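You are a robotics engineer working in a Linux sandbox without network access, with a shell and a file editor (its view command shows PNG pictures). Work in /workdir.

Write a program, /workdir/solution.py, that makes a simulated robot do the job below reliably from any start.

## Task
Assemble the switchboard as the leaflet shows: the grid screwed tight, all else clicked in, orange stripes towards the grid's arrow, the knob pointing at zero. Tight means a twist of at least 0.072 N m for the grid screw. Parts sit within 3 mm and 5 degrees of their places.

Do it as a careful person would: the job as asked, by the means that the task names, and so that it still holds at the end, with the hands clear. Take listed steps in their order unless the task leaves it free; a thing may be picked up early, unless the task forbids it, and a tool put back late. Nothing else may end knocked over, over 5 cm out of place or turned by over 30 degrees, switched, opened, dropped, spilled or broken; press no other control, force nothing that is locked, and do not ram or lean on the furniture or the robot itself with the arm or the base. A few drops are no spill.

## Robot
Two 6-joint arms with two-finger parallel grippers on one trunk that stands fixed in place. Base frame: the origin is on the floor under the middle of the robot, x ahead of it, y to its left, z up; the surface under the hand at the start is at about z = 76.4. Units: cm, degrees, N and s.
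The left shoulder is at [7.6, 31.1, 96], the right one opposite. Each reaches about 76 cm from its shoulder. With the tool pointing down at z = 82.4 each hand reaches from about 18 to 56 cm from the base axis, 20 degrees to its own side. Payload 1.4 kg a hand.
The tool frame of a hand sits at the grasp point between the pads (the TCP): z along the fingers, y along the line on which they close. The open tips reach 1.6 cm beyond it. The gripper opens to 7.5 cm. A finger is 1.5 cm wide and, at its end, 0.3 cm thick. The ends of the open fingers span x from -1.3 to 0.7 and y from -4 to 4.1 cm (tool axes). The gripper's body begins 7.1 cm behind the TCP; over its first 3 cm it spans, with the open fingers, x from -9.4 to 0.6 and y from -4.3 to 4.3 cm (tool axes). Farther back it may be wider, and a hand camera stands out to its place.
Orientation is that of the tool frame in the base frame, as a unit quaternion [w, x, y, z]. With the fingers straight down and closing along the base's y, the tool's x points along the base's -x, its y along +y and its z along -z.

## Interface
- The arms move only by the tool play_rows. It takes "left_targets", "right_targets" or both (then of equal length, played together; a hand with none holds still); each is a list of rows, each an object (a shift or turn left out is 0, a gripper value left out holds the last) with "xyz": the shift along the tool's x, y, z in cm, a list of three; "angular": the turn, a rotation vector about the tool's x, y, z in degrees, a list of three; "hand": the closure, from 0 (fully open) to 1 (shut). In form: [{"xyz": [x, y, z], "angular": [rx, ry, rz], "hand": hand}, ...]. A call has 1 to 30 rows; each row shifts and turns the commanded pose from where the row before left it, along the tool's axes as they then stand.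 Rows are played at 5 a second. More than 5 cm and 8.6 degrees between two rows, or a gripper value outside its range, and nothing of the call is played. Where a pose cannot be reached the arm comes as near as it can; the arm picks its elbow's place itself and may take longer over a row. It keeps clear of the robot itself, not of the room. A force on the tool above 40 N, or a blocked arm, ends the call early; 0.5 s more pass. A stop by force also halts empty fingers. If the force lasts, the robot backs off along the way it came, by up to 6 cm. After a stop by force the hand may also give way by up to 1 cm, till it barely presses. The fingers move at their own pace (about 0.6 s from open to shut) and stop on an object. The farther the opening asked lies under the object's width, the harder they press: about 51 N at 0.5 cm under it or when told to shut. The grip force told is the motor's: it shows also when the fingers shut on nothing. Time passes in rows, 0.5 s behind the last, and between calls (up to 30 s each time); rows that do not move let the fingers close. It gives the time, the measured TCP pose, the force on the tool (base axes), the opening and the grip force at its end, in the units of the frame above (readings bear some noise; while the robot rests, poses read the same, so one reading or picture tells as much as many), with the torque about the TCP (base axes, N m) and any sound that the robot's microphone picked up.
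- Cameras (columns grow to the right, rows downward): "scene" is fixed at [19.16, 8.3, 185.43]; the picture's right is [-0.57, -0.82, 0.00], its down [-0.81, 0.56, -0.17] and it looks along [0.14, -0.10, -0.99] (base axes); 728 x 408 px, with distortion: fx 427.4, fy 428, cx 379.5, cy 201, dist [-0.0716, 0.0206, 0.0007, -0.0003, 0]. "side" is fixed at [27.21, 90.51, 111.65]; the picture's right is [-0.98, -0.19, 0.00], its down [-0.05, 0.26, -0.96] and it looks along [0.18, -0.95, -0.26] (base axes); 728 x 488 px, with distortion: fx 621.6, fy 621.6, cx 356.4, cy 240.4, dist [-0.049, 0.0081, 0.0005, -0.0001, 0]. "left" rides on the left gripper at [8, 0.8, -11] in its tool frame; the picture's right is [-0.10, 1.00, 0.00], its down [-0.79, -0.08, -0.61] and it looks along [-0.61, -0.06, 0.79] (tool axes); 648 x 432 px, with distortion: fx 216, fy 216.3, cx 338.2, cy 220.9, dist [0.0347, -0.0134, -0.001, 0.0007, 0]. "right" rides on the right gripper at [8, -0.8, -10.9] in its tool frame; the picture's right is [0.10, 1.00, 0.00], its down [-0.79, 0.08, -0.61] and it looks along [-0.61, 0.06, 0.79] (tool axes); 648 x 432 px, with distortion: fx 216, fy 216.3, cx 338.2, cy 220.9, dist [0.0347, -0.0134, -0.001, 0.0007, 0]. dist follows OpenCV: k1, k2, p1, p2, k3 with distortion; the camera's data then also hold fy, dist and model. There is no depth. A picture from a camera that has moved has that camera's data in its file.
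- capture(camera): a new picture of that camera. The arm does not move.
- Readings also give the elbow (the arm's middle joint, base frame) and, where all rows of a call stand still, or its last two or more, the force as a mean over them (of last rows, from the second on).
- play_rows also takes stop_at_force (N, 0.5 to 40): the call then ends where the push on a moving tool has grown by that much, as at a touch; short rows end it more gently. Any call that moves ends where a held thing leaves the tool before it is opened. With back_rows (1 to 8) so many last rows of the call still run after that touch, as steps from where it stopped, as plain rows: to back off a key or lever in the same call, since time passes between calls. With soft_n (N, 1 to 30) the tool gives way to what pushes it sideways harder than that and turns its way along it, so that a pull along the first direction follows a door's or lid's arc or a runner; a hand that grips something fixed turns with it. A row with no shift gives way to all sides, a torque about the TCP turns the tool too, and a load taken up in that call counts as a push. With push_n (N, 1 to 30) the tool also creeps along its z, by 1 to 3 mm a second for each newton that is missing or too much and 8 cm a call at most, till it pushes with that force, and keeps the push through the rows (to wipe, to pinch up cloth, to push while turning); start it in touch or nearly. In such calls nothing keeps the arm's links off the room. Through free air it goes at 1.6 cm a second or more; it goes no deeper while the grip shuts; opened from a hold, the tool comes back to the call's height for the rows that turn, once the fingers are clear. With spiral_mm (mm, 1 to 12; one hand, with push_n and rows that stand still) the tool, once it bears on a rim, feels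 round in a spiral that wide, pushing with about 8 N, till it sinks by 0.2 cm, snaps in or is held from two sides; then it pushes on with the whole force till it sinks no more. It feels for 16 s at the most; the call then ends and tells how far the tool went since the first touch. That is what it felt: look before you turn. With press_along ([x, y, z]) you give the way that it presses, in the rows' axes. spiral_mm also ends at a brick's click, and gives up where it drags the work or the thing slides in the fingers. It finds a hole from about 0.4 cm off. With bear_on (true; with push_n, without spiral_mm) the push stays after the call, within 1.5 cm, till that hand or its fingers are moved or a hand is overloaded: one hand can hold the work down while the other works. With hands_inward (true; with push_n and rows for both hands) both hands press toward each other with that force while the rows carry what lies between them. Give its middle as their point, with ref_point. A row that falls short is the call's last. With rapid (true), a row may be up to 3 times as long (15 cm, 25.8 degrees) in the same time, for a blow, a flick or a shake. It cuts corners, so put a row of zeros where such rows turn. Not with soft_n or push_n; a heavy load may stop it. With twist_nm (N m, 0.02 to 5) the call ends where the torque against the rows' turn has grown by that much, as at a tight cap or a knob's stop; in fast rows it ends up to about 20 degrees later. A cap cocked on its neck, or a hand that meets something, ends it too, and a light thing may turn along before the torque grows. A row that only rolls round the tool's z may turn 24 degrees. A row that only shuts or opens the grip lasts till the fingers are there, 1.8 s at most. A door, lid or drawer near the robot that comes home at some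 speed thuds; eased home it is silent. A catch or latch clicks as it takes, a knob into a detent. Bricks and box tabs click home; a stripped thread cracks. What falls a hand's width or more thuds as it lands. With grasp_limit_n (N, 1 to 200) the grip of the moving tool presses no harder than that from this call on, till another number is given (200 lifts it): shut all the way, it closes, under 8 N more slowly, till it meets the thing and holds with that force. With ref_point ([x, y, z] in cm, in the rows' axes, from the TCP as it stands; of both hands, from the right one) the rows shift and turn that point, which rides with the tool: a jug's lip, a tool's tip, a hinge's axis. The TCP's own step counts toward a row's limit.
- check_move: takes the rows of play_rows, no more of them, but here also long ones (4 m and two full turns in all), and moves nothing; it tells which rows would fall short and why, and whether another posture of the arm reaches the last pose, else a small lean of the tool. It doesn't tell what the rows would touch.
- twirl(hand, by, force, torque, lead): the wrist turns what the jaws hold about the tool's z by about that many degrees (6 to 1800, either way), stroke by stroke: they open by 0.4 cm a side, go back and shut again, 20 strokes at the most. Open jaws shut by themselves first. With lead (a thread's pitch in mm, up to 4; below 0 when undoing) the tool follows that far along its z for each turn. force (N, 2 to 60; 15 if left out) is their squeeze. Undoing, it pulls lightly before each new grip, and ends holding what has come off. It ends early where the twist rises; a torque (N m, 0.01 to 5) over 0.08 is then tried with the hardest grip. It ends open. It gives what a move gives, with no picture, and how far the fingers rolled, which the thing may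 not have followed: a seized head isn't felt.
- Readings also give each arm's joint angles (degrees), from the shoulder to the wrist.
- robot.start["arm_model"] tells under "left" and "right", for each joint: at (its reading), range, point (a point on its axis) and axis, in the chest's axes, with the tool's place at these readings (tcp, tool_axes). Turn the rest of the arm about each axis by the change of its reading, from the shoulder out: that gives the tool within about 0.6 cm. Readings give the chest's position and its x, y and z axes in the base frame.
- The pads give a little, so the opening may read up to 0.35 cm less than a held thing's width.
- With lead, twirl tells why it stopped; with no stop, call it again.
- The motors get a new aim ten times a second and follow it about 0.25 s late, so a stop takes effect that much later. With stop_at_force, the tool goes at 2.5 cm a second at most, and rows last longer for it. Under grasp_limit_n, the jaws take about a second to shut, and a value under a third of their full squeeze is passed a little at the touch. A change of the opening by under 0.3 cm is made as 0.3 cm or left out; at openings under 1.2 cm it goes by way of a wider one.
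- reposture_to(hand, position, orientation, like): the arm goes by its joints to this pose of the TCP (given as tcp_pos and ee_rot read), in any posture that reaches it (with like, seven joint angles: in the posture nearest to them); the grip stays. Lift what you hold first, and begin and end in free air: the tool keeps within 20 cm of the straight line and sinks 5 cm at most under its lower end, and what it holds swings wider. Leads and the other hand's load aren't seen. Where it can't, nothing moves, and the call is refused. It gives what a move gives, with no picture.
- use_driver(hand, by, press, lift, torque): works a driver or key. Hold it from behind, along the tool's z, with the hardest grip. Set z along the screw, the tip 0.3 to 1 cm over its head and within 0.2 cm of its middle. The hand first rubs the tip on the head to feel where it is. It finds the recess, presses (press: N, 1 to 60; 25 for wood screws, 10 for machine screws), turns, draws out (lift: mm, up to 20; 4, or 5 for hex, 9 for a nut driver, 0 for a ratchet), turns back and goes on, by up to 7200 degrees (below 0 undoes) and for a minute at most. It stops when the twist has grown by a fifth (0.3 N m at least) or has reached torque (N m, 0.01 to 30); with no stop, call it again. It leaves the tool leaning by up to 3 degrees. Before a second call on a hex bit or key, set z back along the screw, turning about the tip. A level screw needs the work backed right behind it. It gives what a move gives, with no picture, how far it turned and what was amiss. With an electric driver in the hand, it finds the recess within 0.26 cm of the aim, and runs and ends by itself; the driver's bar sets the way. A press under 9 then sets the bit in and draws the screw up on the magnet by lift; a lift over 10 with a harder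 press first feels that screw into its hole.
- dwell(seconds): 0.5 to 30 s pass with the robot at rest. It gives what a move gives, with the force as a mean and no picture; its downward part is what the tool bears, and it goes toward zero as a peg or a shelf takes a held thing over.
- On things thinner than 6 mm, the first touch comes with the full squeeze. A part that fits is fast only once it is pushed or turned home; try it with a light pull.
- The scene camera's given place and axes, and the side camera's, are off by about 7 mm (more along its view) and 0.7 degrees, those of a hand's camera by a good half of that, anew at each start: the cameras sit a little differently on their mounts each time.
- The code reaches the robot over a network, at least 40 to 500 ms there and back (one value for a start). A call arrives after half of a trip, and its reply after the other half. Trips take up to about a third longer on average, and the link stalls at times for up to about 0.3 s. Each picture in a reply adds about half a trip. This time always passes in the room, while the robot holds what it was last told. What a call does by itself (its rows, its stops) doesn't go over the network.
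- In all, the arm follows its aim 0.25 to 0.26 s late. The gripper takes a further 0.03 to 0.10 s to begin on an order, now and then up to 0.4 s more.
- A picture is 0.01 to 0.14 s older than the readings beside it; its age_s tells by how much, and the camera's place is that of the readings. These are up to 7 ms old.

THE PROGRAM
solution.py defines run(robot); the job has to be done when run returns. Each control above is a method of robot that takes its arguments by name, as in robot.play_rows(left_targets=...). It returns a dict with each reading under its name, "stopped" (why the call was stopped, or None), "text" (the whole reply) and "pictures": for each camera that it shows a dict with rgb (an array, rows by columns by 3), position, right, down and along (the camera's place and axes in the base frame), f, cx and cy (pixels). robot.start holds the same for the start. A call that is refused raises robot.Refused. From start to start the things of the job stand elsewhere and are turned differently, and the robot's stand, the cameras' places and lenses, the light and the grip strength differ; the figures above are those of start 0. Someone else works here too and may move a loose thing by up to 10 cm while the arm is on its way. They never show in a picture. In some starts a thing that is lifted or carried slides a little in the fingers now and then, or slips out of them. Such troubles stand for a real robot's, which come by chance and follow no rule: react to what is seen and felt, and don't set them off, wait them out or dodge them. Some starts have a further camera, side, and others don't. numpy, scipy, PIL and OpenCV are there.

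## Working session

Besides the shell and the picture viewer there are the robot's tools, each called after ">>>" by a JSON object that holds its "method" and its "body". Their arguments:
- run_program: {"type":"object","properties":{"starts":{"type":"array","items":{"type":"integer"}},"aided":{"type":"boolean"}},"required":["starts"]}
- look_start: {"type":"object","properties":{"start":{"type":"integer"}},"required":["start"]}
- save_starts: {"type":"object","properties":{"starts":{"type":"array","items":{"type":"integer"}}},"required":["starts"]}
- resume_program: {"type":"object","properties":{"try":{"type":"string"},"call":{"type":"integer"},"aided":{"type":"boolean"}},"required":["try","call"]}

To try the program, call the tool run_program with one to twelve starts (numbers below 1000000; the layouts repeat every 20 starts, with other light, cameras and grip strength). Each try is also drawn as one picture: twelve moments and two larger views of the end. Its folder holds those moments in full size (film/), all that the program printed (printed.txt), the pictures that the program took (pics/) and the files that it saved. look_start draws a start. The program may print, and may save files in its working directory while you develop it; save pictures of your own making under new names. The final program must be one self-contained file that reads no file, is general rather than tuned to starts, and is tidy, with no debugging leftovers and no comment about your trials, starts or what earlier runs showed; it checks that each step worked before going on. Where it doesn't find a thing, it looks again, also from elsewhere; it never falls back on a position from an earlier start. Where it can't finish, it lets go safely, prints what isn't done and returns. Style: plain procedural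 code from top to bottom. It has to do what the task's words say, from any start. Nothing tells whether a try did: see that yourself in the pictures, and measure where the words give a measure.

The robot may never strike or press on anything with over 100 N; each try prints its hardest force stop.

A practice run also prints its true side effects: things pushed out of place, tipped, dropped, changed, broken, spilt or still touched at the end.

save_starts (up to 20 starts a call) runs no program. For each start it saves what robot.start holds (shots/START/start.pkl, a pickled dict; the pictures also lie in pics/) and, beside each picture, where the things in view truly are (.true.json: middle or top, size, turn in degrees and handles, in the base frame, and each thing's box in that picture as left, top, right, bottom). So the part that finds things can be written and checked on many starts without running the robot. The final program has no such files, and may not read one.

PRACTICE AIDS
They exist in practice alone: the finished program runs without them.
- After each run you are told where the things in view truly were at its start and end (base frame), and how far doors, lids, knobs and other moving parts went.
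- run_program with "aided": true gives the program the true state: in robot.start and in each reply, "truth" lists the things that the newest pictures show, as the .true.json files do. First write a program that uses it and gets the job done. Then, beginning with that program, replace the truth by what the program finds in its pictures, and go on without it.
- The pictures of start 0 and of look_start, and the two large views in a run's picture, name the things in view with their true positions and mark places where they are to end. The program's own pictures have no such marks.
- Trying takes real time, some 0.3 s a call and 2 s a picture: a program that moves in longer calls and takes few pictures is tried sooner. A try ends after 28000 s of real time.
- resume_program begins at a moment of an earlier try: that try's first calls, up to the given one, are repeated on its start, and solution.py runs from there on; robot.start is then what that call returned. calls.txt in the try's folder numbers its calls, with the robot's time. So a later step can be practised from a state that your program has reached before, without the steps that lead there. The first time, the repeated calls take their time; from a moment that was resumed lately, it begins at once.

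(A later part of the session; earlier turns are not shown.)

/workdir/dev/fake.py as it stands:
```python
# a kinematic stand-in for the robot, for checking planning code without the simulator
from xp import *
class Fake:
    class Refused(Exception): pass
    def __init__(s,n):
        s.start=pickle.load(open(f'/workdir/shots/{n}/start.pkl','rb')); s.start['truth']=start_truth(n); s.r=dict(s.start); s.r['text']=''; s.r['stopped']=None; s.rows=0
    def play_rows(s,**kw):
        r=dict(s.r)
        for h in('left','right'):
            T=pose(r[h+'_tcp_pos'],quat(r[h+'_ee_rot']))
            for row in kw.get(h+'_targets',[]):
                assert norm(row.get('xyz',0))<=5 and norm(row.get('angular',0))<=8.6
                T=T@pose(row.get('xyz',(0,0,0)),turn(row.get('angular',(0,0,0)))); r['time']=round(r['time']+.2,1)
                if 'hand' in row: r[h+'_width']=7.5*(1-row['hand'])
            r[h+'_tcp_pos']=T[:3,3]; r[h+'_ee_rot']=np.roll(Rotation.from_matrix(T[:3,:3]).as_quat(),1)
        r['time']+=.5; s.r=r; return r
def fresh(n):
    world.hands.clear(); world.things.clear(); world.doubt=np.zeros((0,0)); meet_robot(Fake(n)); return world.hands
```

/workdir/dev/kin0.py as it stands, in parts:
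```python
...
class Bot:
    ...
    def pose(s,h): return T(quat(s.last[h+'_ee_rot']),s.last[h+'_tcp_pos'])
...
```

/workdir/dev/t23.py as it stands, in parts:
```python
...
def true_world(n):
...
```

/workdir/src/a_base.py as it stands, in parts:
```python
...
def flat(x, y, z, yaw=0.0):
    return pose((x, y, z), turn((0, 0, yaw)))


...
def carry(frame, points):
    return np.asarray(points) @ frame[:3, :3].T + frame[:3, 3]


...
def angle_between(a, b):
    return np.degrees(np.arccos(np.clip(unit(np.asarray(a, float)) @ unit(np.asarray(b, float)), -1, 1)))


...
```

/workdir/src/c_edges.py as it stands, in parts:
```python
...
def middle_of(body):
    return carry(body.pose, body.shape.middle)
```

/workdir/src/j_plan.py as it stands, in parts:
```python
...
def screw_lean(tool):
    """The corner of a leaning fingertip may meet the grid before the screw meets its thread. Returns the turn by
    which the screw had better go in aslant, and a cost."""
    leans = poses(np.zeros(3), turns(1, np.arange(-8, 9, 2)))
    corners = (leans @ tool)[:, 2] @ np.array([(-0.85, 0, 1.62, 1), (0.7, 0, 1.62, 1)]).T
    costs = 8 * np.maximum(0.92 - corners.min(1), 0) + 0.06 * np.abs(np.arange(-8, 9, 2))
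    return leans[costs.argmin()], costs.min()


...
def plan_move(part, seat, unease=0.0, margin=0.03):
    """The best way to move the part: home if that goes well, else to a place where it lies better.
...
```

```bash
cd /workdir/dev; cat > t96.py <<'E'
from t23 import *
true_world(12); box,grid=the('box')[0],the('grid')[0]; G=box.pose@flat(0,0,3.1); grid.pose=G
part=the('screw')[0]; seat=G@flat(0,7.8,-.2)
print(world.things[0].pose[:3,3],middle_of(part),part.pose[:3,2])
for k in range(3):
    p=plan_move(part,seat); T=part.pose@p.grip
    print(p.hand.name,p.home,'%.1f'%p.cost,angle_between(T[:3,2],-UP),carry(p.hold,p.centre),p.away,p.opening)
    if p.home: break
    part.pose=p.rest; print(' rest',middle_of(part),part.pose[:3,2],p.floor)
E
python3 t96.py; sed -n 1,25p t23.py | cut -c1-200
```

```text
[45.3 -4.6 77.3] [61.5 -6.1 77.7] [ 0.3  -0.93  0.22]
left False 8.7 49.12025213779526 [0.52 0.   1.42] [0.  0.  3.5] 1.7000000000000002
 rest [32.57  9.   77.63] [-0.49 -0.85  0.21] 77.2997772693634
right True 5.2 38.000000000146684 [0.52 0.   1.42] [0.  0.  3.5] 1.7000000000000002
# planner check on true layouts (kinematic)
from fake import *
SEATS=dict(rocker=[(3.9,y) for y in(5.2,2.6,0,-2.6)],fuse=[(-3.9,0)],indicator=[(3.9,-5.2)],socket=[(-3.9,3.9)],regulator=[(-3.9,-3.9)])
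def true_world(n):
    fresh(n); B=truth_bodies(start_truth(n)); B.sort(key=lambda b:b.kind!='board'); T=start_truth(n)
    for b in B:
        fr=b.pose
        if b.kind=='screw' and b.tilt>5:
            t=min((t for t in T if t['name']=='grid screw'),key=lambda t:norm(middle_of(b)-t['centre'])); az=AZ.get((n,t['tilt'],t['yaw']),t['yaw']+127)
            R=turn((0,0,az))@turn((0,b.tilt,0)); fr=pose(middle_of(b)-R@b.shape.middle,R)
        add_thing(b.kind,fr,np.ones(6)*.1)
    add_thing('driver',world.things[0].pose@flat(7.5,0,0),np.ones(6)*.1)
    for t in world.things[1:]:
        low=carry(t.pose,t.shape.corners)[:,2].min()
        if low<TABLE_Z: t.pose=shifted(t.pose,(0,0,TABLE_Z-low))
AZ={(5,78,-9):118,(10,78,37):268,(15,78,55):288,(15,78,-89):39,(16,78,64):296,(16,78,-132):-5,(19,78,-49):185,(8,113,79):212,(9,30,-45):125,(10,108,-1):206}
if __name__=='__main__':
  for n in map(int,sys.argv[1:]):
    true_world(n); box,grid=the('box')[0],the('grid')[0]; G=box.pose@flat(0,0,3.1); t0=time.time(); out=[]
    jobs=[(grid,G)]+[(s,G@flat(0,y,-.2)) for s,y in zip(the('screw'),(7.8,-7.8))]
    for k in SEATS: jobs+=[(t,G@flat(x,y,-.88)) for t,(x,y) in zip(the(k),SEATS[k])]
    jobs+=[(the('knob')[0],G@flat(-3.9,-3.9,1.95)),(the('plate')[0],G@flat(0,0,-.07))]
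    for part,seat in jobs:
        o=part.kind[:2]
        for k in range(4):
```

```bash
cd /workdir; sed -i 's/costs = 8 \* np.maximum(0.92/costs = 13 * np.maximum(0.92/' src/j_plan.py; cd dev; python3 t96.py; cd ..
```

```text
[45.3 -4.6 77.3] [61.5 -6.1 77.7] [ 0.3  -0.93  0.22]
left False 9.2 49.12025213779526 [0.52 0.   1.42] [0.  0.  3.5] 1.7000000000000002
 rest [32.57  9.   77.63] [-0.49 -0.85  0.21] 77.2997772693634
left False 6.5 2.0000000032817074 [ 0.4  -0.    1.22] [0.  0.  3.5] 1.7000000000000002
 rest [32.57  9.   77.63] [-0.49 -0.85  0.21] 77.2997772693634
left False 6.5 2.0000000032817074 [ 0.4  -0.    1.22] [0.  0.  3.5] 1.7000000000000002
 rest [32.57  9.   77.63] [-0.49 -0.85  0.21] 77.2997772693634
```

>>> {"method": "run_program", "body": {"starts": [121,123,125,126,128,129,130,131,132,135,136,139], "aided": true}}

```text
start 121: the program ran to its end; ended at 388 s after 205 calls; force stops 0; side effects: none; picture: runs/046_start121/film.png
truly, at the start (base frame, cm): surface box middle [39.5, 7.0, 79.1], turned -90.0 degrees; module grid middle [53.0, 31.5, 78.8], turned -90.0 degrees; grid screw middle [63.3, 3.8, 76.7], turned 156.0 degrees; grid screw middle [58.5, -2.2, 78.1], turned -90.0 degrees; rocker switch module middle [38.0, 22.0, 79.0], turned -90.0 degrees; rocker switch module middle [38.0, 27.8, 79.0], turned -90.0 degrees; rocker switch module middle [38.0, 33.6, 79.0], turned -90.0 degrees; rocker switch module middle [38.0, 39.4, 79.0], turned -90.0 degrees; red indicator module middle [39.6, -28.4, 78.5], turned -123.0 degrees; black fuse module middle [26.7, -20.5, 78.2], turned -180.0 degrees; three-pin module middle [24.6, -12.2, 77.8], turned 7.0 degrees; fan regulator module middle [41.2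, -22.0, 79.1], turned -90.0 degrees; regulator knob middle [41.0, -10.5, 78.1], turned -90.0 degrees; face plate middle [53.5, -18.5, 78.7], turned -90.0 degrees; switchboard kit board middle [45.0, 7.0, 77.2], turned -90.0 degrees; yellow t-shirt middle [32.6, -57.8, 77.5], its own corners (two of the hem, then the upper outer ends) [[43.6, -55.0, 77.7], [43.5, -62.5, 77.2], [35.6, -64.4, 77.3], [35.6, -51.4, 77.5]], the middle of its top edge [43.8, -57.3, 77.3], 29% lying open
truly, at the end (base frame, cm): surface box middle [37.7, 3.6, 79.1], turned -95.0 degrees; module grid middle [37.6, 3.7, 81.1], turned -95.0 degrees; grid screw middle [37.0, -4.1, 81.0], turned 21.0 degrees; grid screw middle [38.3, 11.4, 81.0], turned 54.0 degrees; rocker switch module middle [38.0, 22.0, 79.0], turned -90.0 degrees; rocker switch module middle [38.0, 27.8, 79.0], turned -90.0 degrees; rocker switch module middle [38.0, 33.6, 79.0], turned -90.0 degrees; rocker switch module middle [38.0, 39.4, 79.0], turned -90.0 degrees; red indicator module middle [39.6, -28.4, 78.5], turned -123.0 degrees; black fuse module middle [26.6, -20.5, 78.2], turned -180.0 degrees; three-pin module middle [24.6, -12.2, 77.8], turned 7.0 degrees; fan regulator module middle [41.2, -22.0, 79.1], turned -90.0 degrees; regulator knob middle [41.0, -10.5, 78.1], turned -90.0 degrees; face plate middle [53.5, -18.5, 78.7], turned -90.0 degrees; yellow t-shirt middle [32.6, -57.8, 77.5], its own corners (two of the hem, then the upper outer ends) [[43.6, -55.0, 77.7], [43.5, -62.5, 77.2], [35.6, -64.4, 77.3], [35.6, -51.4, 77.5]], the middle of its top edge [43.8, -57.3, 77.3], 29% lying open; right tool box catch middle [58.8, -57.7, 89.6], turned to 0.0 degrees (shut 0.0, open 100.0)
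truly, parts that move: right tool box catch turns from 0 (shut) to 100 (open) degrees: 0 at the start, 0 to 0 on the way, 0 at the end

start 123: the program ran to its end; ended at 362 s after 202 calls; force stops 0; side effects: none; picture: runs/046_start123/film.png
truly, at the start (base frame, cm): surface box middle [39.5, 2.0, 79.1], turned -90.0 degrees; module grid middle [53.0, 26.5, 78.8], turned -90.0 degrees; grid screw middle [58.5, -2.8, 78.1], turned -90.0 degrees; grid screw middle [62.7, -11.0, 77.2], turned -62.0 degrees; rocker switch module middle [38.0, 17.0, 79.0], turned -90.0 degrees; rocker switch module middle [38.0, 22.8, 79.0], turned -90.0 degrees; rocker switch module middle [38.0, 28.6, 79.0], turned -90.0 degrees; rocker switch module middle [38.0, 34.4, 79.0], turned -90.0 degrees; red indicator module middle [26.5, -14.4, 78.2], turned 180.0 degrees; black fuse module middle [31.3, -21.6, 78.5], turned 144.0 degrees; three-pin module middle [32.6, -29.6, 78.7], turned -84.0 degrees; fan regulator module middle [39.5, -25.4, 79.1], turned -95.0 degrees; regulator knob middle [39.8, -18.9, 78.1], turned -14.0 degrees; face plate middle [53.5, -23.5, 78.7], turned -90.0 degrees; switchboard kit board middle [45.0, 2.0, 77.2], turned -90.0 degrees; cross screwdriver middle [52.5, 1.9, 78.8], turned -90.0 degrees
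truly, at the end (base frame, cm): surface box middle [39.2, 2.7, 79.1], turned -91.0 degrees; module grid middle [39.2, 2.7, 81.1], turned -91.0 degrees; grid screw middle [39.4, 10.5, 81.0], turned -56.0 degrees; grid screw middle [39.1, -5.1, 81.0], turned -177.0 degrees; rocker switch module middle [38.0, 17.0, 79.0], turned -90.0 degrees; rocker switch module middle [38.0, 22.8, 79.0], turned -90.0 degrees; rocker switch module middle [38.0, 28.6, 79.0], turned -90.0 degrees; rocker switch module middle [38.0, 34.4, 79.0], turned -90.0 degrees; red indicator module middle [26.5, -14.4, 78.2], turned 180.0 degrees; black fuse module middle [31.3, -21.6, 78.5], turned 144.0 degrees; three-pin module middle [32.6, -29.6, 78.7], turned -84.0 degrees; fan regulator module middle [39.5, -25.4, 79.1], turned -95.0 degrees; regulator knob middle [39.8, -18.9, 78.1], turned -14.0 degrees; face plate middle [53.5, -23.5, 78.7], turned -90.0 degrees; yellow t-shirt middle [32.6, -62.8, 77.5], its own corners (two of the hem, then the upper outer ends) [[43.6, -60.0, 77.7], [43.5, -67.5, 77.2], [35.6, -69.4, 77.3], [35.6, -56.4, 77.5]], the middle of its top edge [43.8, -62.3, 77.3], 29% lying open; switchboard kit board middle [45.0, 2.0, 77.2], turned -90.0 degrees
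truly, parts that move: right tool box catch turns from 0 (shut) to 100 (open) degrees: 0 at the start, 0 to 0 on the way, 0 at the end

start 125: the program ran to its end; ended at 317 s after 176 calls; force stops 0; side effects: none; picture: runs/046_start125/film.png
truly, at the start (base frame, cm): surface box middle [39.5, -13.0, 79.1], turned -90.0 degrees; module grid middle [53.0, 11.5, 78.8], turned -90.0 degrees; grid screw middle [58.7, -14.8, 77.6], turned -9.0 degrees; grid screw middle [58.5, -22.2, 78.1], turned -90.0 degrees; rocker switch module middle [38.0, 2.0, 79.0], turned -90.0 degrees; rocker switch module middle [38.0, 7.8, 79.0], turned -90.0 degrees; rocker switch module middle [38.0, 13.6, 79.0], turned -90.0 degrees; rocker switch module middle [38.0, 19.4, 79.0], turned -90.0 degrees; red indicator module middle [25.9, -28.3, 78.0], turned 166.0 degrees; black fuse module middle [26.1, -43.2, 77.6], turned 167.0 degrees; three-pin module middle [33.5, -42.0, 78.7], turned -90.0 degrees; fan regulator module middle [41.2, -42.0, 79.1], turned -90.0 degrees; regulator knob middle [41.8, -27.3, 78.1], turned 19.0 degrees; face plate middle [53.5, -38.5, 78.7], turned -90.0 degrees; switchboard kit board middle [45.0, -13.0, 77.2], turned -90.0 degrees; cross screwdriver middle [52.5, -13.1, 78.8], turned -90.0 degrees
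truly, at the end (base frame, cm): surface box middle [39.8, -13.2, 79.1], turned -91.0 degrees; module grid middle [39.8, -13.2, 81.1], turned -91.0 degrees; grid screw middle [39.9, -5.4, 81.0], turned -172.0 degrees; grid screw middle [39.7, -21.0, 81.0], turned 75.0 degrees; rocker switch module middle [38.0, 2.0, 79.0], turned -90.0 degrees; rocker switch module middle [38.0, 7.8, 79.0], turned -90.0 degrees; rocker switch module middle [38.0, 13.6, 79.0], turned -90.0 degrees; rocker switch module middle [38.0, 19.4, 79.0], turned -90.0 degrees; red indicator module middle [26.1, -28.4, 77.6], turned 168.0 degrees; black fuse module middle [26.1, -43.2, 77.6], turned 167.0 degrees; three-pin module middle [33.5, -42.0, 78.7], turned -90.0 degrees; fan regulator module middle [41.2, -42.0, 79.1], turned -90.0 degrees; regulator knob middle [41.8, -27.3, 78.1], turned 19.0 degrees; face plate middle [53.5, -38.5, 78.7], turned -90.0 degrees; switchboard kit board middle [45.0, -13.0, 77.2], turned -90.0 degrees; cross screwdriver middle [52.5, -13.0, 78.8], turned -89.0 degrees

start 126: the program ran to its end; ended at 457 s after 215 calls; force stops 0; side effects: none; picture: runs/046_start126/film.png
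truly, at the start (base frame, cm): surface box middle [39.5, 2.0, 79.1], turned -90.0 degrees; module grid middle [53.0, 26.5, 78.8], turned -90.0 degrees; grid screw middle [62.8, -2.3, 76.7], turned -117.0 degrees; grid screw middle [63.1, -5.7, 77.2], turned -33.0 degrees; rocker switch module middle [38.0, 17.0, 79.0], turned -90.0 degrees; rocker switch module middle [38.0, 22.8, 79.0], turned -90.0 degrees; rocker switch module middle [38.0, 28.6, 79.0], turned -90.0 degrees; rocker switch module middle [38.0, 34.4, 79.0], turned -90.0 degrees; red indicator module middle [26.0, -27.2, 78.1], turned 170.0 degrees; black fuse module middle [24.0, -14.4, 77.6], turned -113.0 degrees; three-pin module middle [33.5, -27.0, 78.7], turned -90.0 degrees; fan regulator module middle [40.3, -29.1, 79.1], turned 69.0 degrees; regulator knob middle [36.6, -12.5, 78.1], turned 26.0 degrees; face plate middle [53.5, -23.5, 78.7], turned -90.0 degrees; switchboard kit board middle [45.0, 2.0, 77.2], turned -90.0 degrees; cross screwdriver middle [52.5, 1.9, 78.8], turned -90.0 degrees
truly, at the end (base frame, cm): surface box middle [39.3, 2.3, 79.1], turned -91.0 degrees; module grid middle [39.2, 2.3, 81.1], turned -91.0 degrees; grid screw middle [62.8, -2.3, 76.7], turned -117.0 degrees; grid screw middle [39.1, -5.5, 81.0], turned -164.0 degrees; rocker switch module middle [38.0, 17.0, 79.0], turned -90.0 degrees; rocker switch module middle [38.0, 22.8, 79.0], turned -90.0 degrees; rocker switch module middle [38.0, 28.6, 79.0], turned -90.0 degrees; rocker switch module middle [38.0, 34.4, 79.0], turned -90.0 degrees; red indicator module middle [26.0, -27.2, 78.1], turned 170.0 degrees; black fuse module middle [24.0, -14.4, 77.6], turned -113.0 degrees; three-pin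 module middle [33.5, -27.0, 78.7], turned -90.0 degrees; fan regulator module middle [40.3, -29.1, 79.1], turned 69.0 degrees; regulator knob middle [36.6, -12.5, 78.1], turned 26.0 degrees; face plate middle [53.5, -23.5, 78.7], turned -90.0 degrees; yellow t-shirt middle [32.6, -62.8, 77.5], its own corners (two of the hem, then the upper outer ends) [[43.6, -60.0, 77.7], [43.5, -67.5, 77.2], [35.6, -69.4, 77.3], [35.6, -56.4, 77.5]], the middle of its top edge [43.8, -62.3, 77.3], 29% lying open; right tool box catch middle [58.8, -62.7, 89.6], turned to 0.0 degrees (shut 0.0, open 100.0)
truly, parts that move: right tool box catch turns from 0 (shut) to 100 (open) degrees: 0 at the start, 0 to 0 on the way, 0 at the end

start 128: the program ran to its end; ended at 546 s after 302 calls; force stops 0; side effects: none; picture: runs/046_start128/film.png
truly, at the start (base frame, cm): surface box middle [39.5, -13.0, 79.1], turned -90.0 degrees; module grid middle [53.0, 11.5, 78.8], turned -90.0 degrees; grid screw middle [63.0, -14.7, 77.2], turned -21.0 degrees; grid screw middle [63.8, -21.9, 77.1], turned 79.0 degrees; rocker switch module middle [38.0, 2.0, 79.0], turned -90.0 degrees; rocker switch module middle [38.0, 7.8, 79.0], turned -90.0 degrees; rocker switch module middle [38.0, 13.6, 79.0], turned -90.0 degrees; rocker switch module middle [38.0, 19.4, 79.0], turned -90.0 degrees; red indicator module middle [34.0, -33.6, 78.5], turned 139.0 degrees; black fuse module middle [34.1, -43.8, 78.5], turned -16.0 degrees; three-pin module middle [25.7, -40.1, 78.3], turned -59.0 degrees; fan regulator module middle [41.2, -42.0, 79.1], turned -90.0 degrees; regulator knob middle [40.1, -32.8, 78.1], turned 34.0 degrees; face plate middle [53.5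, -38.5, 78.7], turned -90.0 degrees; switchboard kit board middle [45.0, -13.0, 77.2], turned -90.0 degrees; cross screwdriver middle [52.5, -13.1, 78.8], turned -90.0 degrees
truly, at the end (base frame, cm): surface box middle [39.6, -13.1, 79.1], turned -90.0 degrees; module grid middle [39.5, -13.0, 81.1], turned -90.0 degrees; grid screw middle [39.6, -20.9, 81.0], turned 180.0 degrees; grid screw middle [39.6, -5.3, 81.0], turned 32.0 degrees; rocker switch module middle [38.0, 2.0, 79.0], turned -90.0 degrees; rocker switch module middle [38.0, 7.8, 79.0], turned -90.0 degrees; rocker switch module middle [38.0, 13.6, 79.0], turned -90.0 degrees; rocker switch module middle [38.0, 19.4, 79.0], turned -90.0 degrees; red indicator module middle [34.4, -33.8, 78.5], turned 149.0 degrees; black fuse module middle [34.1, -43.8, 78.5], turned -16.0 degrees; three-pin module middle [25.7, -40.1, 78.3], turned -59.0 degrees; fan regulator module middle [41.2, -42.0, 79.1], turned -90.0 degrees; regulator knob middle [40.1, -32.8, 78.1], turned 34.0 degrees; face plate middle [53.5, -38.5, 78.7], turned -90.0 degrees; switchboard kit board middle [45.0, -13.0, 77.2], turned -90.0 degrees; cross screwdriver middle [52.5, -13.1, 78.8], turned -89.0 degrees

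start 129: the program ran to its end; ended at 321 s after 182 calls; force stops 0; side effects: none; picture: runs/046_start129/film.png
truly, at the start (base frame, cm): surface box middle [44.5, 2.0, 79.1], turned -90.0 degrees; module grid middle [58.0, 26.5, 78.8], turned -90.0 degrees; grid screw middle [67.3, -4.6, 77.2], turned -45.0 degrees; grid screw middle [63.5, -7.2, 78.1], turned -90.0 degrees; rocker switch module middle [43.0, 17.0, 79.0], turned -90.0 degrees; rocker switch module middle [43.0, 22.8, 79.0], turned -90.0 degrees; rocker switch module middle [43.0, 28.6, 79.0], turned -90.0 degrees; rocker switch module middle [43.0, 34.4, 79.0], turned -90.0 degrees; red indicator module middle [37.1, -23.6, 78.5], turned 84.0 degrees; black fuse module middle [31.2, -29.7, 78.2], turned -180.0 degrees; three-pin module middle [30.0, -20.2, 77.8], turned -80.0 degrees; fan regulator module middle [45.6, -24.6, 79.1], turned 81.0 degrees; regulator knob middle [39.8, -13.9, 78.1], turned -154.0 degrees; face plate middle [58.5, -23.5, 78.7], turned -90.0 degrees; yellow t-shirt middle [37.6, -62.8, 77.5], its own corners (two of the hem, then the upper outer ends) [[48.6, -60.0, 77.7], [48.5, -67.5, 77.2], [40.6, -69.4, 77.3], [40.6, -56.4, 77.5]], the middle of its top edge [48.8, -62.3, 77.3], 29% lying open; right tool box catch middle [63.8, -62.7, 89.6], turned to 0.0 degrees (shut 0.0, open 100.0)
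truly, at the end (base frame, cm): surface box middle [45.0, 2.3, 79.1], turned -90.0 degrees; module grid middle [44.9, 2.4, 81.1], turned -90.0 degrees; grid screw middle [44.9, -5.5, 81.0], turned -112.0 degrees; grid screw middle [45.0, 10.1, 81.0], turned -59.0 degrees; rocker switch module middle [43.0, 17.0, 79.0], turned -90.0 degrees; rocker switch module middle [43.0, 22.8, 79.0], turned -90.0 degrees; rocker switch module middle [43.0, 28.6, 79.0], turned -90.0 degrees; rocker switch module middle [43.0, 34.4, 79.0], turned -90.0 degrees; red indicator module middle [37.1, -23.6, 78.5], turned 84.0 degrees; black fuse module middle [31.2, -29.7, 78.2], turned -180.0 degrees; three-pin module middle [30.0, -20.2, 77.8], turned -80.0 degrees; fan regulator module middle [45.6, -24.6, 79.1], turned 81.0 degrees; regulator knob middle [39.8, -13.9, 78.1], turned -154.0 degrees; face plate middle [58.5, -23.5, 78.7], turned -90.0 degrees; yellow t-shirt middle [37.6, -62.8, 77.5], its own corners (two of the hem, then the upper outer ends) [[48.6, -60.0, 77.7], [48.5, -67.5, 77.2], [40.6, -69.4, 77.3], [40.6, -56.4, 77.5]], the middle of its top edge [48.8, -62.3, 77.3], 29% lying open
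truly, parts that move: right tool box catch turns from 0 (shut) to 100 (open) degrees: 0 at the start, 0 to 0 on the way, 0 at the end

start 130: the program ran to its end; ended at 443 s after 216 calls; force stops 0; side effects: none; picture: runs/046_start130/film.png
truly, at the start (base frame, cm): surface box middle [39.5, -13.0, 79.1], turned -90.0 degrees; module grid middle [53.0, 11.5, 78.8], turned -90.0 degrees; grid screw middle [63.7, -19.5, 77.1], turned -1.0 degrees; rocker switch module middle [38.0, 2.0, 79.0], turned -90.0 degrees; rocker switch module middle [38.0, 7.8, 79.0], turned -90.0 degrees; rocker switch module middle [38.0, 13.6, 79.0], turned -90.0 degrees; rocker switch module middle [38.0, 19.4, 79.0], turned -90.0 degrees; red indicator module middle [29.8, -26.9, 78.5], turned 171.0 degrees; black fuse module middle [29.4, -35.1, 78.5], turned -56.0 degrees; three-pin module middle [32.6, -43.9, 78.7], turned -104.0 degrees; fan regulator module middle [41.2, -45.8, 79.1], turned -74.0 degrees; regulator knob middle [41.0, -30.5, 78.1], turned -90.0 degrees; face plate middle [53.5, -38.5, 78.7], turned -90.0 degrees; switchboard kit board middle [45.0, -13.0, 77.2], turned -90.0 degrees; cross screwdriver middle [52.5, -13.1, 78.8], turned -90.0 degrees
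truly, at the end (base frame, cm): surface box middle [39.5, -13.6, 79.1], turned -90.0 degrees; module grid middle [39.4, -13.7, 81.1], turned -90.0 degrees; grid screw middle [39.5, -5.8, 81.0], turned -106.0 degrees; grid screw middle [39.4, -21.4, 81.0], turned 123.0 degrees; rocker switch module middle [38.0, 2.0, 79.0], turned -90.0 degrees; rocker switch module middle [38.0, 7.8, 79.0], turned -90.0 degrees; rocker switch module middle [38.0, 13.6, 79.0], turned -90.0 degrees; rocker switch module middle [38.0, 19.4, 79.0], turned -90.0 degrees; red indicator module middle [29.8, -26.9, 78.5], turned 171.0 degrees; black fuse module middle [29.4, -35.1, 78.5], turned -56.0 degrees; three-pin module middle [32.6, -43.9, 78.7], turned -104.0 degrees; fan regulator module middle [41.2, -45.8, 79.1], turned -74.0 degrees; regulator knob middle [41.0, -30.5, 78.1], turned -90.0 degrees; face plate middle [53.5, -38.5, 78.7], turned -90.0 degrees; switchboard kit board middle [45.0, -13.0, 77.2], turned -90.0 degrees; cross screwdriver middle [52.5, -13.1, 78.8], turned -89.0 degrees

start 131: the program ran to its end; ended at 350 s after 172 calls; force stops 0; side effects: none; picture: runs/046_start131/film.png
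truly, at the start (base frame, cm): surface box middle [34.5, 7.0, 79.1], turned -90.0 degrees; module grid middle [48.0, 31.5, 78.8], turned -90.0 degrees; grid screw middle [53.5, 2.2, 78.1], turned -90.0 degrees; grid screw middle [55.9, 0.8, 77.6], turned 121.0 degrees; rocker switch module middle [33.0, 22.0, 79.0], turned -90.0 degrees; rocker switch module middle [33.0, 27.8, 79.0], turned -90.0 degrees; rocker switch module middle [33.0, 33.6, 79.0], turned -90.0 degrees; rocker switch module middle [33.0, 39.4, 79.0], turned -90.0 degrees; red indicator module middle [21.7, -27.6, 78.2], turned 180.0 degrees; black fuse module middle [32.7, -28.8, 78.5], turned 108.0 degrees; three-pin module middle [23.9, -14.6, 78.7], turned -9.0 degrees; fan regulator module middle [36.2, -22.0, 79.1], turned -90.0 degrees; regulator knob middle [33.2, -12.3, 78.1], turned -70.0 degrees; face plate middle [48.5, -18.5, 78.7], turned -90.0 degrees; switchboard kit board middle [40.0, 7.0, 77.2], turned -90.0 degrees; cross screwdriver middle [47.5, 6.9, 78.8], turned -90.0 degrees
truly, at the end (base frame, cm): surface box middle [34.6, 7.0, 79.1], turned -90.0 degrees; module grid middle [34.6, 6.9, 81.1], turned -90.0 degrees; grid screw middle [34.5, -0.8, 81.0], turned 105.0 degrees; grid screw middle [34.6, 14.7, 81.0], turned -132.0 degrees; rocker switch module middle [33.0, 22.0, 79.0], turned -90.0 degrees; rocker switch module middle [33.0, 27.8, 79.0], turned -90.0 degrees; rocker switch module middle [33.0, 33.6, 79.0], turned -90.0 degrees; rocker switch module middle [33.0, 39.4, 79.0], turned -90.0 degrees; red indicator module middle [21.7, -27.6, 78.2], turned 180.0 degrees; black fuse module middle [32.7, -28.8, 78.5], turned 108.0 degrees; three-pin module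 middle [23.9, -14.6, 78.7], turned -9.0 degrees; fan regulator module middle [36.2, -22.0, 79.1], turned -90.0 degrees; regulator knob middle [33.2, -12.3, 78.1], turned -70.0 degrees; face plate middle [48.8, -21.5, 78.7], turned -90.0 degrees; yellow t-shirt middle [27.6, -57.8, 77.5], its own corners (two of the hem, then the upper outer ends) [[38.6, -55.0, 77.7], [38.5, -62.5, 77.2], [30.6, -64.4, 77.3], [30.6, -51.4, 77.5]], the middle of its top edge [38.8, -57.3, 77.3], 29% lying open; right tool box catch middle [53.8, -57.7, 89.6], turned to 0.0 degrees (shut 0.0, open 100.0)
truly, parts that move: right tool box catch turns from 0 (shut) to 100 (open) degrees: 0 at the start, 0 to 0 on the way, 0 at the end

start 132: the program ran to its end; ended at 361 s after 213 calls; force stops 0; side effects: none; picture: runs/046_start132/film.png
truly, at the start (base frame, cm): surface box middle [39.8, -4.6, 79.1], turned -90.0 degrees; module grid middle [53.3, 19.9, 78.8], turned -90.0 degrees; grid screw middle [61.5, -6.1, 77.7], turned 161.0 degrees; grid screw middle [58.8, -13.8, 78.1], turned -90.0 degrees; rocker switch module middle [38.3, 10.4, 79.0], turned -90.0 degrees; rocker switch module middle [38.3, 16.2, 79.0], turned -90.0 degrees; rocker switch module middle [38.3, 22.0, 79.0], turned -90.0 degrees; rocker switch module middle [38.4, 27.8, 79.0], turned -90.0 degrees; red indicator module middle [24.8, -25.5, 77.6], turned 77.0 degrees; black fuse module middle [24.3, -38.8, 77.6], turned -152.0 degrees; three-pin module middle [33.6, -35.7, 78.7], turned 40.0 degrees; fan regulator module middle [36.0, -25.7, 79.1], turned 134.0 degrees; regulator knob middle [42.5, -24.7, 78.1], turned 25.0 degrees; face plate middle [53.7, -30.1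, 78.7], turned -90.0 degrees; switchboard kit board middle [45.3, -4.6, 77.2], turned -90.0 degrees; cross screwdriver middle [52.8, -4.7, 78.8], turned -90.0 degrees
truly, at the end (base frame, cm): surface box middle [40.0, -4.5, 79.1], turned -91.0 degrees; module grid middle [40.1, -4.6, 81.1], turned -91.0 degrees; grid screw middle [39.9, -12.3, 81.0], turned 103.0 degrees; grid screw middle [40.1, 3.3, 81.0], turned -67.0 degrees; rocker switch module middle [38.3, 10.4, 79.0], turned -90.0 degrees; rocker switch module middle [38.3, 16.2, 79.0], turned -90.0 degrees; rocker switch module middle [38.3, 22.0, 79.0], turned -90.0 degrees; rocker switch module middle [38.4, 27.8, 79.0], turned -90.0 degrees; red indicator module middle [24.8, -25.5, 77.6], turned 77.0 degrees; black fuse module middle [24.3, -38.8, 77.6], turned -152.0 degrees; three-pin module middle [33.6, -35.7, 78.7], turned 40.0 degrees; fan regulator module middle [35.9, -25.7, 79.1], turned 134.0 degrees; regulator knob middle [42.5, -24.7, 78.1], turned 25.0 degrees; face plate middle [53.7, -30.1, 78.7], turned -90.0 degrees; yellow t-shirt middle [32.6, -72.8, 77.5], its own corners (two of the hem, then the upper outer ends) [[43.6, -70.0, 77.7], [43.5, -77.5, 77.2], [35.6, -79.4, 77.3], [35.5, -66.4, 77.5]], the middle of its top edge [43.8, -72.3, 77.3], 29% lying open; switchboard kit board middle [45.3, -4.6, 77.2], turned -90.0 degrees

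start 135: the program ran to its end; ended at 539 s after 316 calls; force stops 0; side effects: none; picture: runs/046_start135/film.png
truly, at the start (base frame, cm): surface box middle [49.5, -13.0, 79.1], turned -90.0 degrees; module grid middle [63.0, 11.5, 78.8], turned -90.0 degrees; grid screw middle [71.7, -17.4, 77.6], turned 55.0 degrees; rocker switch module middle [48.0, 2.0, 79.0], turned -90.0 degrees; rocker switch module middle [48.0, 7.8, 79.0], turned -90.0 degrees; rocker switch module middle [48.0, 13.6, 79.0], turned -90.0 degrees; rocker switch module middle [48.0, 19.4, 79.0], turned -90.0 degrees; red indicator module middle [38.7, -43.7, 78.5], turned 179.0 degrees; black fuse module middle [49.9, -37.2, 78.5], turned 76.0 degrees; three-pin module middle [34.8, -33.0, 77.8], turned 2.0 degrees; fan regulator module middle [50.6, -45.1, 79.1], turned 78.0 degrees; regulator knob middle [51.2, -28.4, 78.1], turned -115.0 degrees; face plate middle [63.5, -38.5, 78.7], turned -90.0 degrees; switchboard kit board middle [55.0, -13.0, 77.2], turned -90.0 degrees; cross screwdriver middle [62.5, -13.1, 78.8], turned -90.0 degrees
truly, at the end (base frame, cm): surface box middle [49.6, -13.2, 79.1], turned -90.0 degrees; module grid middle [49.7, -13.3, 81.1], turned -90.0 degrees; grid screw middle [71.7, -17.4, 77.6], turned 55.0 degrees; grid screw middle [38.7, 14.5, 77.6], turned 178.0 degrees; rocker switch module middle [48.0, 2.0, 79.0], turned -90.0 degrees; rocker switch module middle [48.0, 7.8, 79.0], turned -90.0 degrees; rocker switch module middle [48.0, 13.6, 79.0], turned -90.0 degrees; rocker switch module middle [48.0, 19.4, 79.0], turned -90.0 degrees; red indicator module middle [38.7, -43.7, 78.5], turned 179.0 degrees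; black fuse module middle [49.9, -37.2, 78.5], turned 76.0 degrees; three-pin module middle [34.8, -33.0, 77.8], turned 2.0 degrees; fan regulator module middle [50.6, -45.1, 79.1], turned 78.0 degrees; regulator knob middle [51.2, -28.4, 78.1], turned -115.0 degrees; face plate middle [63.5, -38.5, 78.7], turned -90.0 degrees; switchboard kit board middle [55.0, -13.0, 77.2], turned -90.0 degrees

start 136: the program ran to its end; ended at 442 s after 250 calls; force stops 0; side effects: none; picture: runs/046_start136/film.png
truly, at the start (base frame, cm): surface box middle [33.0, -11.7, 79.1], turned -87.0 degrees; module grid middle [45.1, 13.5, 78.8], turned -87.0 degrees; grid screw middle [55.8, -21.6, 77.6], turned 64.0 degrees; grid screw middle [52.2, -24.1, 77.6], turned -132.0 degrees; rocker switch module middle [30.6, 3.2, 79.0], turned -87.0 degrees; rocker switch module middle [30.3, 8.9, 79.0], turned -87.0 degrees; rocker switch module middle [30.0, 14.7, 79.0], turned -87.0 degrees; rocker switch module middle [29.7, 20.5, 79.0], turned -87.0 degrees; red indicator module middle [20.7, -32.5, 78.1], turned -158.0 degrees; black fuse module middle [31.1, -28.0, 78.5], turned -1.0 degrees; three-pin module middle [24.1, -42.8, 78.7], turned 54.0 degrees; fan regulator module middle [36.3, -40.6, 79.1], turned -87.0 degrees; regulator knob middle [35.0, -33.8, 78.1], turned 3.0 degrees; face plate middle [48.4, -36.4, 78.7], turned -87.0 degrees; switchboard kit board middle [38.5, -11.4, 77.2], turned -87.0 degrees; cross screwdriver middle [46.0, -11.0, 78.8], turned -86.0 degrees
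truly, at the end (base frame, cm): surface box middle [33.3, -12.1, 79.1], turned -87.0 degrees; module grid middle [33.4, -12.1, 81.1], turned -87.0 degrees; grid screw middle [33.9, -20.0, 80.9], turned 83.0 degrees; grid screw middle [32.8, -4.3, 81.0], turned 145.0 degrees; rocker switch module middle [30.6, 3.2, 79.0], turned -87.0 degrees; rocker switch module middle [30.3, 8.9, 79.0], turned -87.0 degrees; rocker switch module middle [30.0, 14.7, 79.0], turned -87.0 degrees; rocker switch module middle [29.7, 20.5, 79.0], turned -87.0 degrees; red indicator module middle [20.7, -32.5, 78.1], turned -158.0 degrees; black fuse module middle [31.1, -28.0, 78.5], turned -1.0 degrees; three-pin module middle [24.1, -42.8, 78.7], turned 54.0 degrees; fan regulator module middle [36.3, -40.6, 79.1], turned -87.0 degrees; regulator knob middle [35.0, -33.8, 78.1], turned 3.0 degrees; face plate middle [48.4, -36.4, 78.7], turned -87.0 degrees; switchboard kit board middle [38.5, -11.4, 77.2], turned -87.0 degrees; cross screwdriver middle [46.0, -11.0, 78.8], turned -86.0 degrees

start 139: the program ran to its end; ended at 372 s after 206 calls; force stops 0; side effects: none; picture: runs/046_start139/film.png
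truly, at the start (base frame, cm): surface box middle [33.2, 7.7, 79.1], turned -88.0 degrees; module grid middle [46.0, 32.6, 78.8], turned -88.0 degrees; grid screw middle [57.8, -1.9, 76.7], turned -49.0 degrees; rocker switch module middle [31.3, 22.7, 79.0], turned -88.0 degrees; rocker switch module middle [31.1, 28.5, 79.0], turned -88.0 degrees; rocker switch module middle [30.9, 34.3, 79.0], turned -88.0 degrees; rocker switch module middle [30.8, 40.1, 79.0], turned -88.0 degrees; red indicator module middle [19.1, -22.4, 77.9], turned 172.0 degrees; black fuse module middle [34.8, -18.4, 78.5], turned 40.0 degrees; three-pin module middle [30.8, -28.3, 78.7], turned -16.0 degrees; fan regulator module middle [34.6, -10.4, 79.1], turned 24.0 degrees; regulator knob middle [26.5, -6.5, 78.1], turned 44.0 degrees; face plate middle [47.9, -17.4, 78.7], turned -88.0 degrees; switchboard kit board middle [38.7, 7.9, 77.2], turned -88.0 degrees; cross screwdriver middle [46.2, 8.0, 78.8], turned -88.0 degrees; switchboard leaflet middle [71.4, 14.9, 89.7], turned -84.0 degrees
truly, at the end (base frame, cm): surface box middle [32.9, 7.4, 79.1], turned -88.0 degrees; module grid middle [32.9, 7.4, 81.1], turned -88.0 degrees; grid screw middle [32.4, 14.8, 81.1], turned -38.0 degrees; grid screw middle [33.2, -0.4, 81.0], turned 48.0 degrees; rocker switch module middle [31.3, 22.7, 79.0], turned -88.0 degrees; rocker switch module middle [31.1, 28.5, 79.0], turned -88.0 degrees; rocker switch module middle [30.9, 34.3, 79.0], turned -88.0 degrees; rocker switch module middle [30.8, 40.1, 79.0], turned -88.0 degrees; red indicator module middle [19.1, -22.4, 77.9], turned 172.0 degrees; black fuse module middle [34.8, -18.4, 78.5], turned 40.0 degrees; three-pin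 module middle [30.8, -28.3, 78.7], turned -16.0 degrees; fan regulator module middle [34.6, -10.4, 79.1], turned 24.0 degrees; regulator knob middle [26.5, -6.5, 78.1], turned 44.0 degrees; face plate middle [47.9, -17.4, 78.7], turned -88.0 degrees; yellow t-shirt middle [27.7, -57.7, 77.5], its own corners (two of the hem, then the upper outer ends) [[38.6, -55.0, 77.7], [38.5, -62.5, 77.2], [30.6, -64.4, 77.3], [30.6, -51.4, 77.5]], the middle of its top edge [38.8, -57.3, 77.3], 29% lying open; right tool box catch middle [53.8, -57.7, 89.6], turned to 0.0 degrees (shut 0.0, open 100.0)
truly, parts that move: right tool box catch turns from 0 (shut) to 100 (open) degrees: 0 at the start, 0 to 0 on the way, 0 at the end
```

```bash
cd /workdir; ls runs | tail -1; ./scr 046
```

```text
046_start139
== 121: PH-t24-h24--0.33 p0.59 LUT p-0.04 p:0.,0.,0.5/0 r:0.,0.,0.5/0 =>T | Ps-t33-h88-0.52 takeX Ps-t42-h116-0.52 PH-t49-h28-0.33 p0.90 LUT DROP p-0.03 p:0.05,-0.02,0.5/0 r:-0.03,0.07,0.5/0 =>T |
== 123: PH-t28-h28-0.15 p0.74 LUT p0.72 p0.72 p0.76 p0.74 p0.25 p:-0.1,0.2,0.7/3 r:0.,0.,0.5/0 =>T | Ps-t47-h132-0.4 PH-t50-h28-0.33 p0.74 LUT p0.03 p:0.04,-0.,0.5/0 r:0.04,-0.,0.5/0 =>T |
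== 125: Ps-t16-h68-0.33 PH-t50-h28-0.33 p0.61 LUT p0.08 p:-0.04,0.,0.5/0 r:0.06,0.,0.5/0 =>T | PH-t16-h16-0.15 p0.76 LUT p-0.09 p:0.04,-0.,0.5/0 r:0.04,-0.,0.5/0 =>T |
== 126: Ps-t39-h40-0.4 Ps-t39-h40-0.4 takeX Ps-t38-h40-0.4 takeX Ps-t38-h116-0.4 Ps-t38-h116-0.4 takeX Ps-t38-h40-0.4 Ps-t38-h40-0.4 takeX Ps-t38-h40-0.4 Ps-t38-h40-0.4 takeX =>F | Ps-t39-h140-0.4 PH-t41-h36-0.33 p0.61 LUT p0.15 p:-0.1,0.,0.6/1 r:-0.06,-0.,0.5/0 =>T |
== 128: Ps-t37-h76-0.33 Ps-t4-h76-0.15 Ps-t9-h68-0.4 Ps-t8-h72-0.15 PH-t51-h24-0.33 p0.68 LUT p0.01 p:0.1,0.,0.5/0 r:0.,0.,0.5/0 =>T | Ps-t39-h140-0.4 PH-t43-h32-0.33 p0.77 LUT p0.01 p:-0.1,0.2,0.5/11 r:0.,0.,0.5/0 =>T |
== 129: PH-t36-h36-0.15 p0.55 LUT p0.29 p:0.06,0.2,0.7/3 r:-0.04,0.,0.5/0 =>T | Ps-t50-h16-0.33 PH-t48-h32-0.33 p0.67 LUT p0.10 p:0.,0.1,0.6/2 r:-0.1,0.,0.5/0 =>T |
== 130: Ps-t35-h64-0.33 PH-t47-h32-0.33 p0.45 LUT p0.35 p:-0.1,-0.3,0.8/6 r:0.,0.,0.5/0 =>T | Ps-t9-h88-0.15 Ps-t11-h68-0.15 PH-t47-h32-0.33 p0.57 LUT p0.30 p:0.1,0.,0.6/1 r:-0.1,0.,0.5/0 =>T |
== 131: Ps-t30-h104-0.15 PH-t50-h28-0.33 p0.70 LUT p0.04 p:0.,0.2,0.5/7 r:0.,0.,0.5/0 =>T | PH-t16-h16-0.15 p0.70 LUT p0.23 p:-0.2,-0.2,0.7/4 r:-0.1,0.,0.5/0 =>T |
== 132: PH-t16-h16-0.15 p0.73 LUT p-0.05 p:-0.04,0.,0.5/0 r:-0.04,0.,0.5/0 =>T | Ps-t35-h108-0.52 takeX Ps-t36-h112-0.4 takeX Ps-t35-h112-0.52 PH-t48-h28-0.33 p0.69 LUT p0.69 p0.08 p:0.14,-0.2,0.5/11 r:0.04,-0.,0.5/0 =>T |
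== 135: Ps-t40-h116-0.33 PH-t43-h36-0.33 DROP LUF seekT inspX seekT PH-t49-h28-0.33 p0.74 LUT p0.01 p:0.1,-0.1,0.5/8 r:-10.9,19.9,-2.9/78 =>T | inspX seekT inspX seekT inspX seekT inspX seekT inspX seekT inspX seekT inspX seekT inspX seekT inspX =>F |
== 136: Ps-t17-h96-0.15 Ps-t4-h80-0.15 PH-t49-h28-0.33 p0.61 LUT p0.14 p:-0.03,0.01,0.5/1 r:-0.03,-0.09,0.5/0 =>T | Ps-t3-h80-0.4 Ps-t20-h100-0.33 PH-t42-h36-0.33 p0.57 LUT p0.33 p:0.08,-0.22,0.7/6 r:0.19,-0.12,0.4/34 =>T |
== 139: Ps-t44-h136-0.4 PH-t40-h36-0.33 p0.74 LUT p0.12 p:-0.03,-0.09,0.5/9 r:-0.22,-0.48,0.6/66 =>T | PH-t35-h44-0.33 p0.60 LUT p0.30 p:-0.22,-0.2,0.8/6 r:0.03,-0.01,0.5/0 =>T |
```

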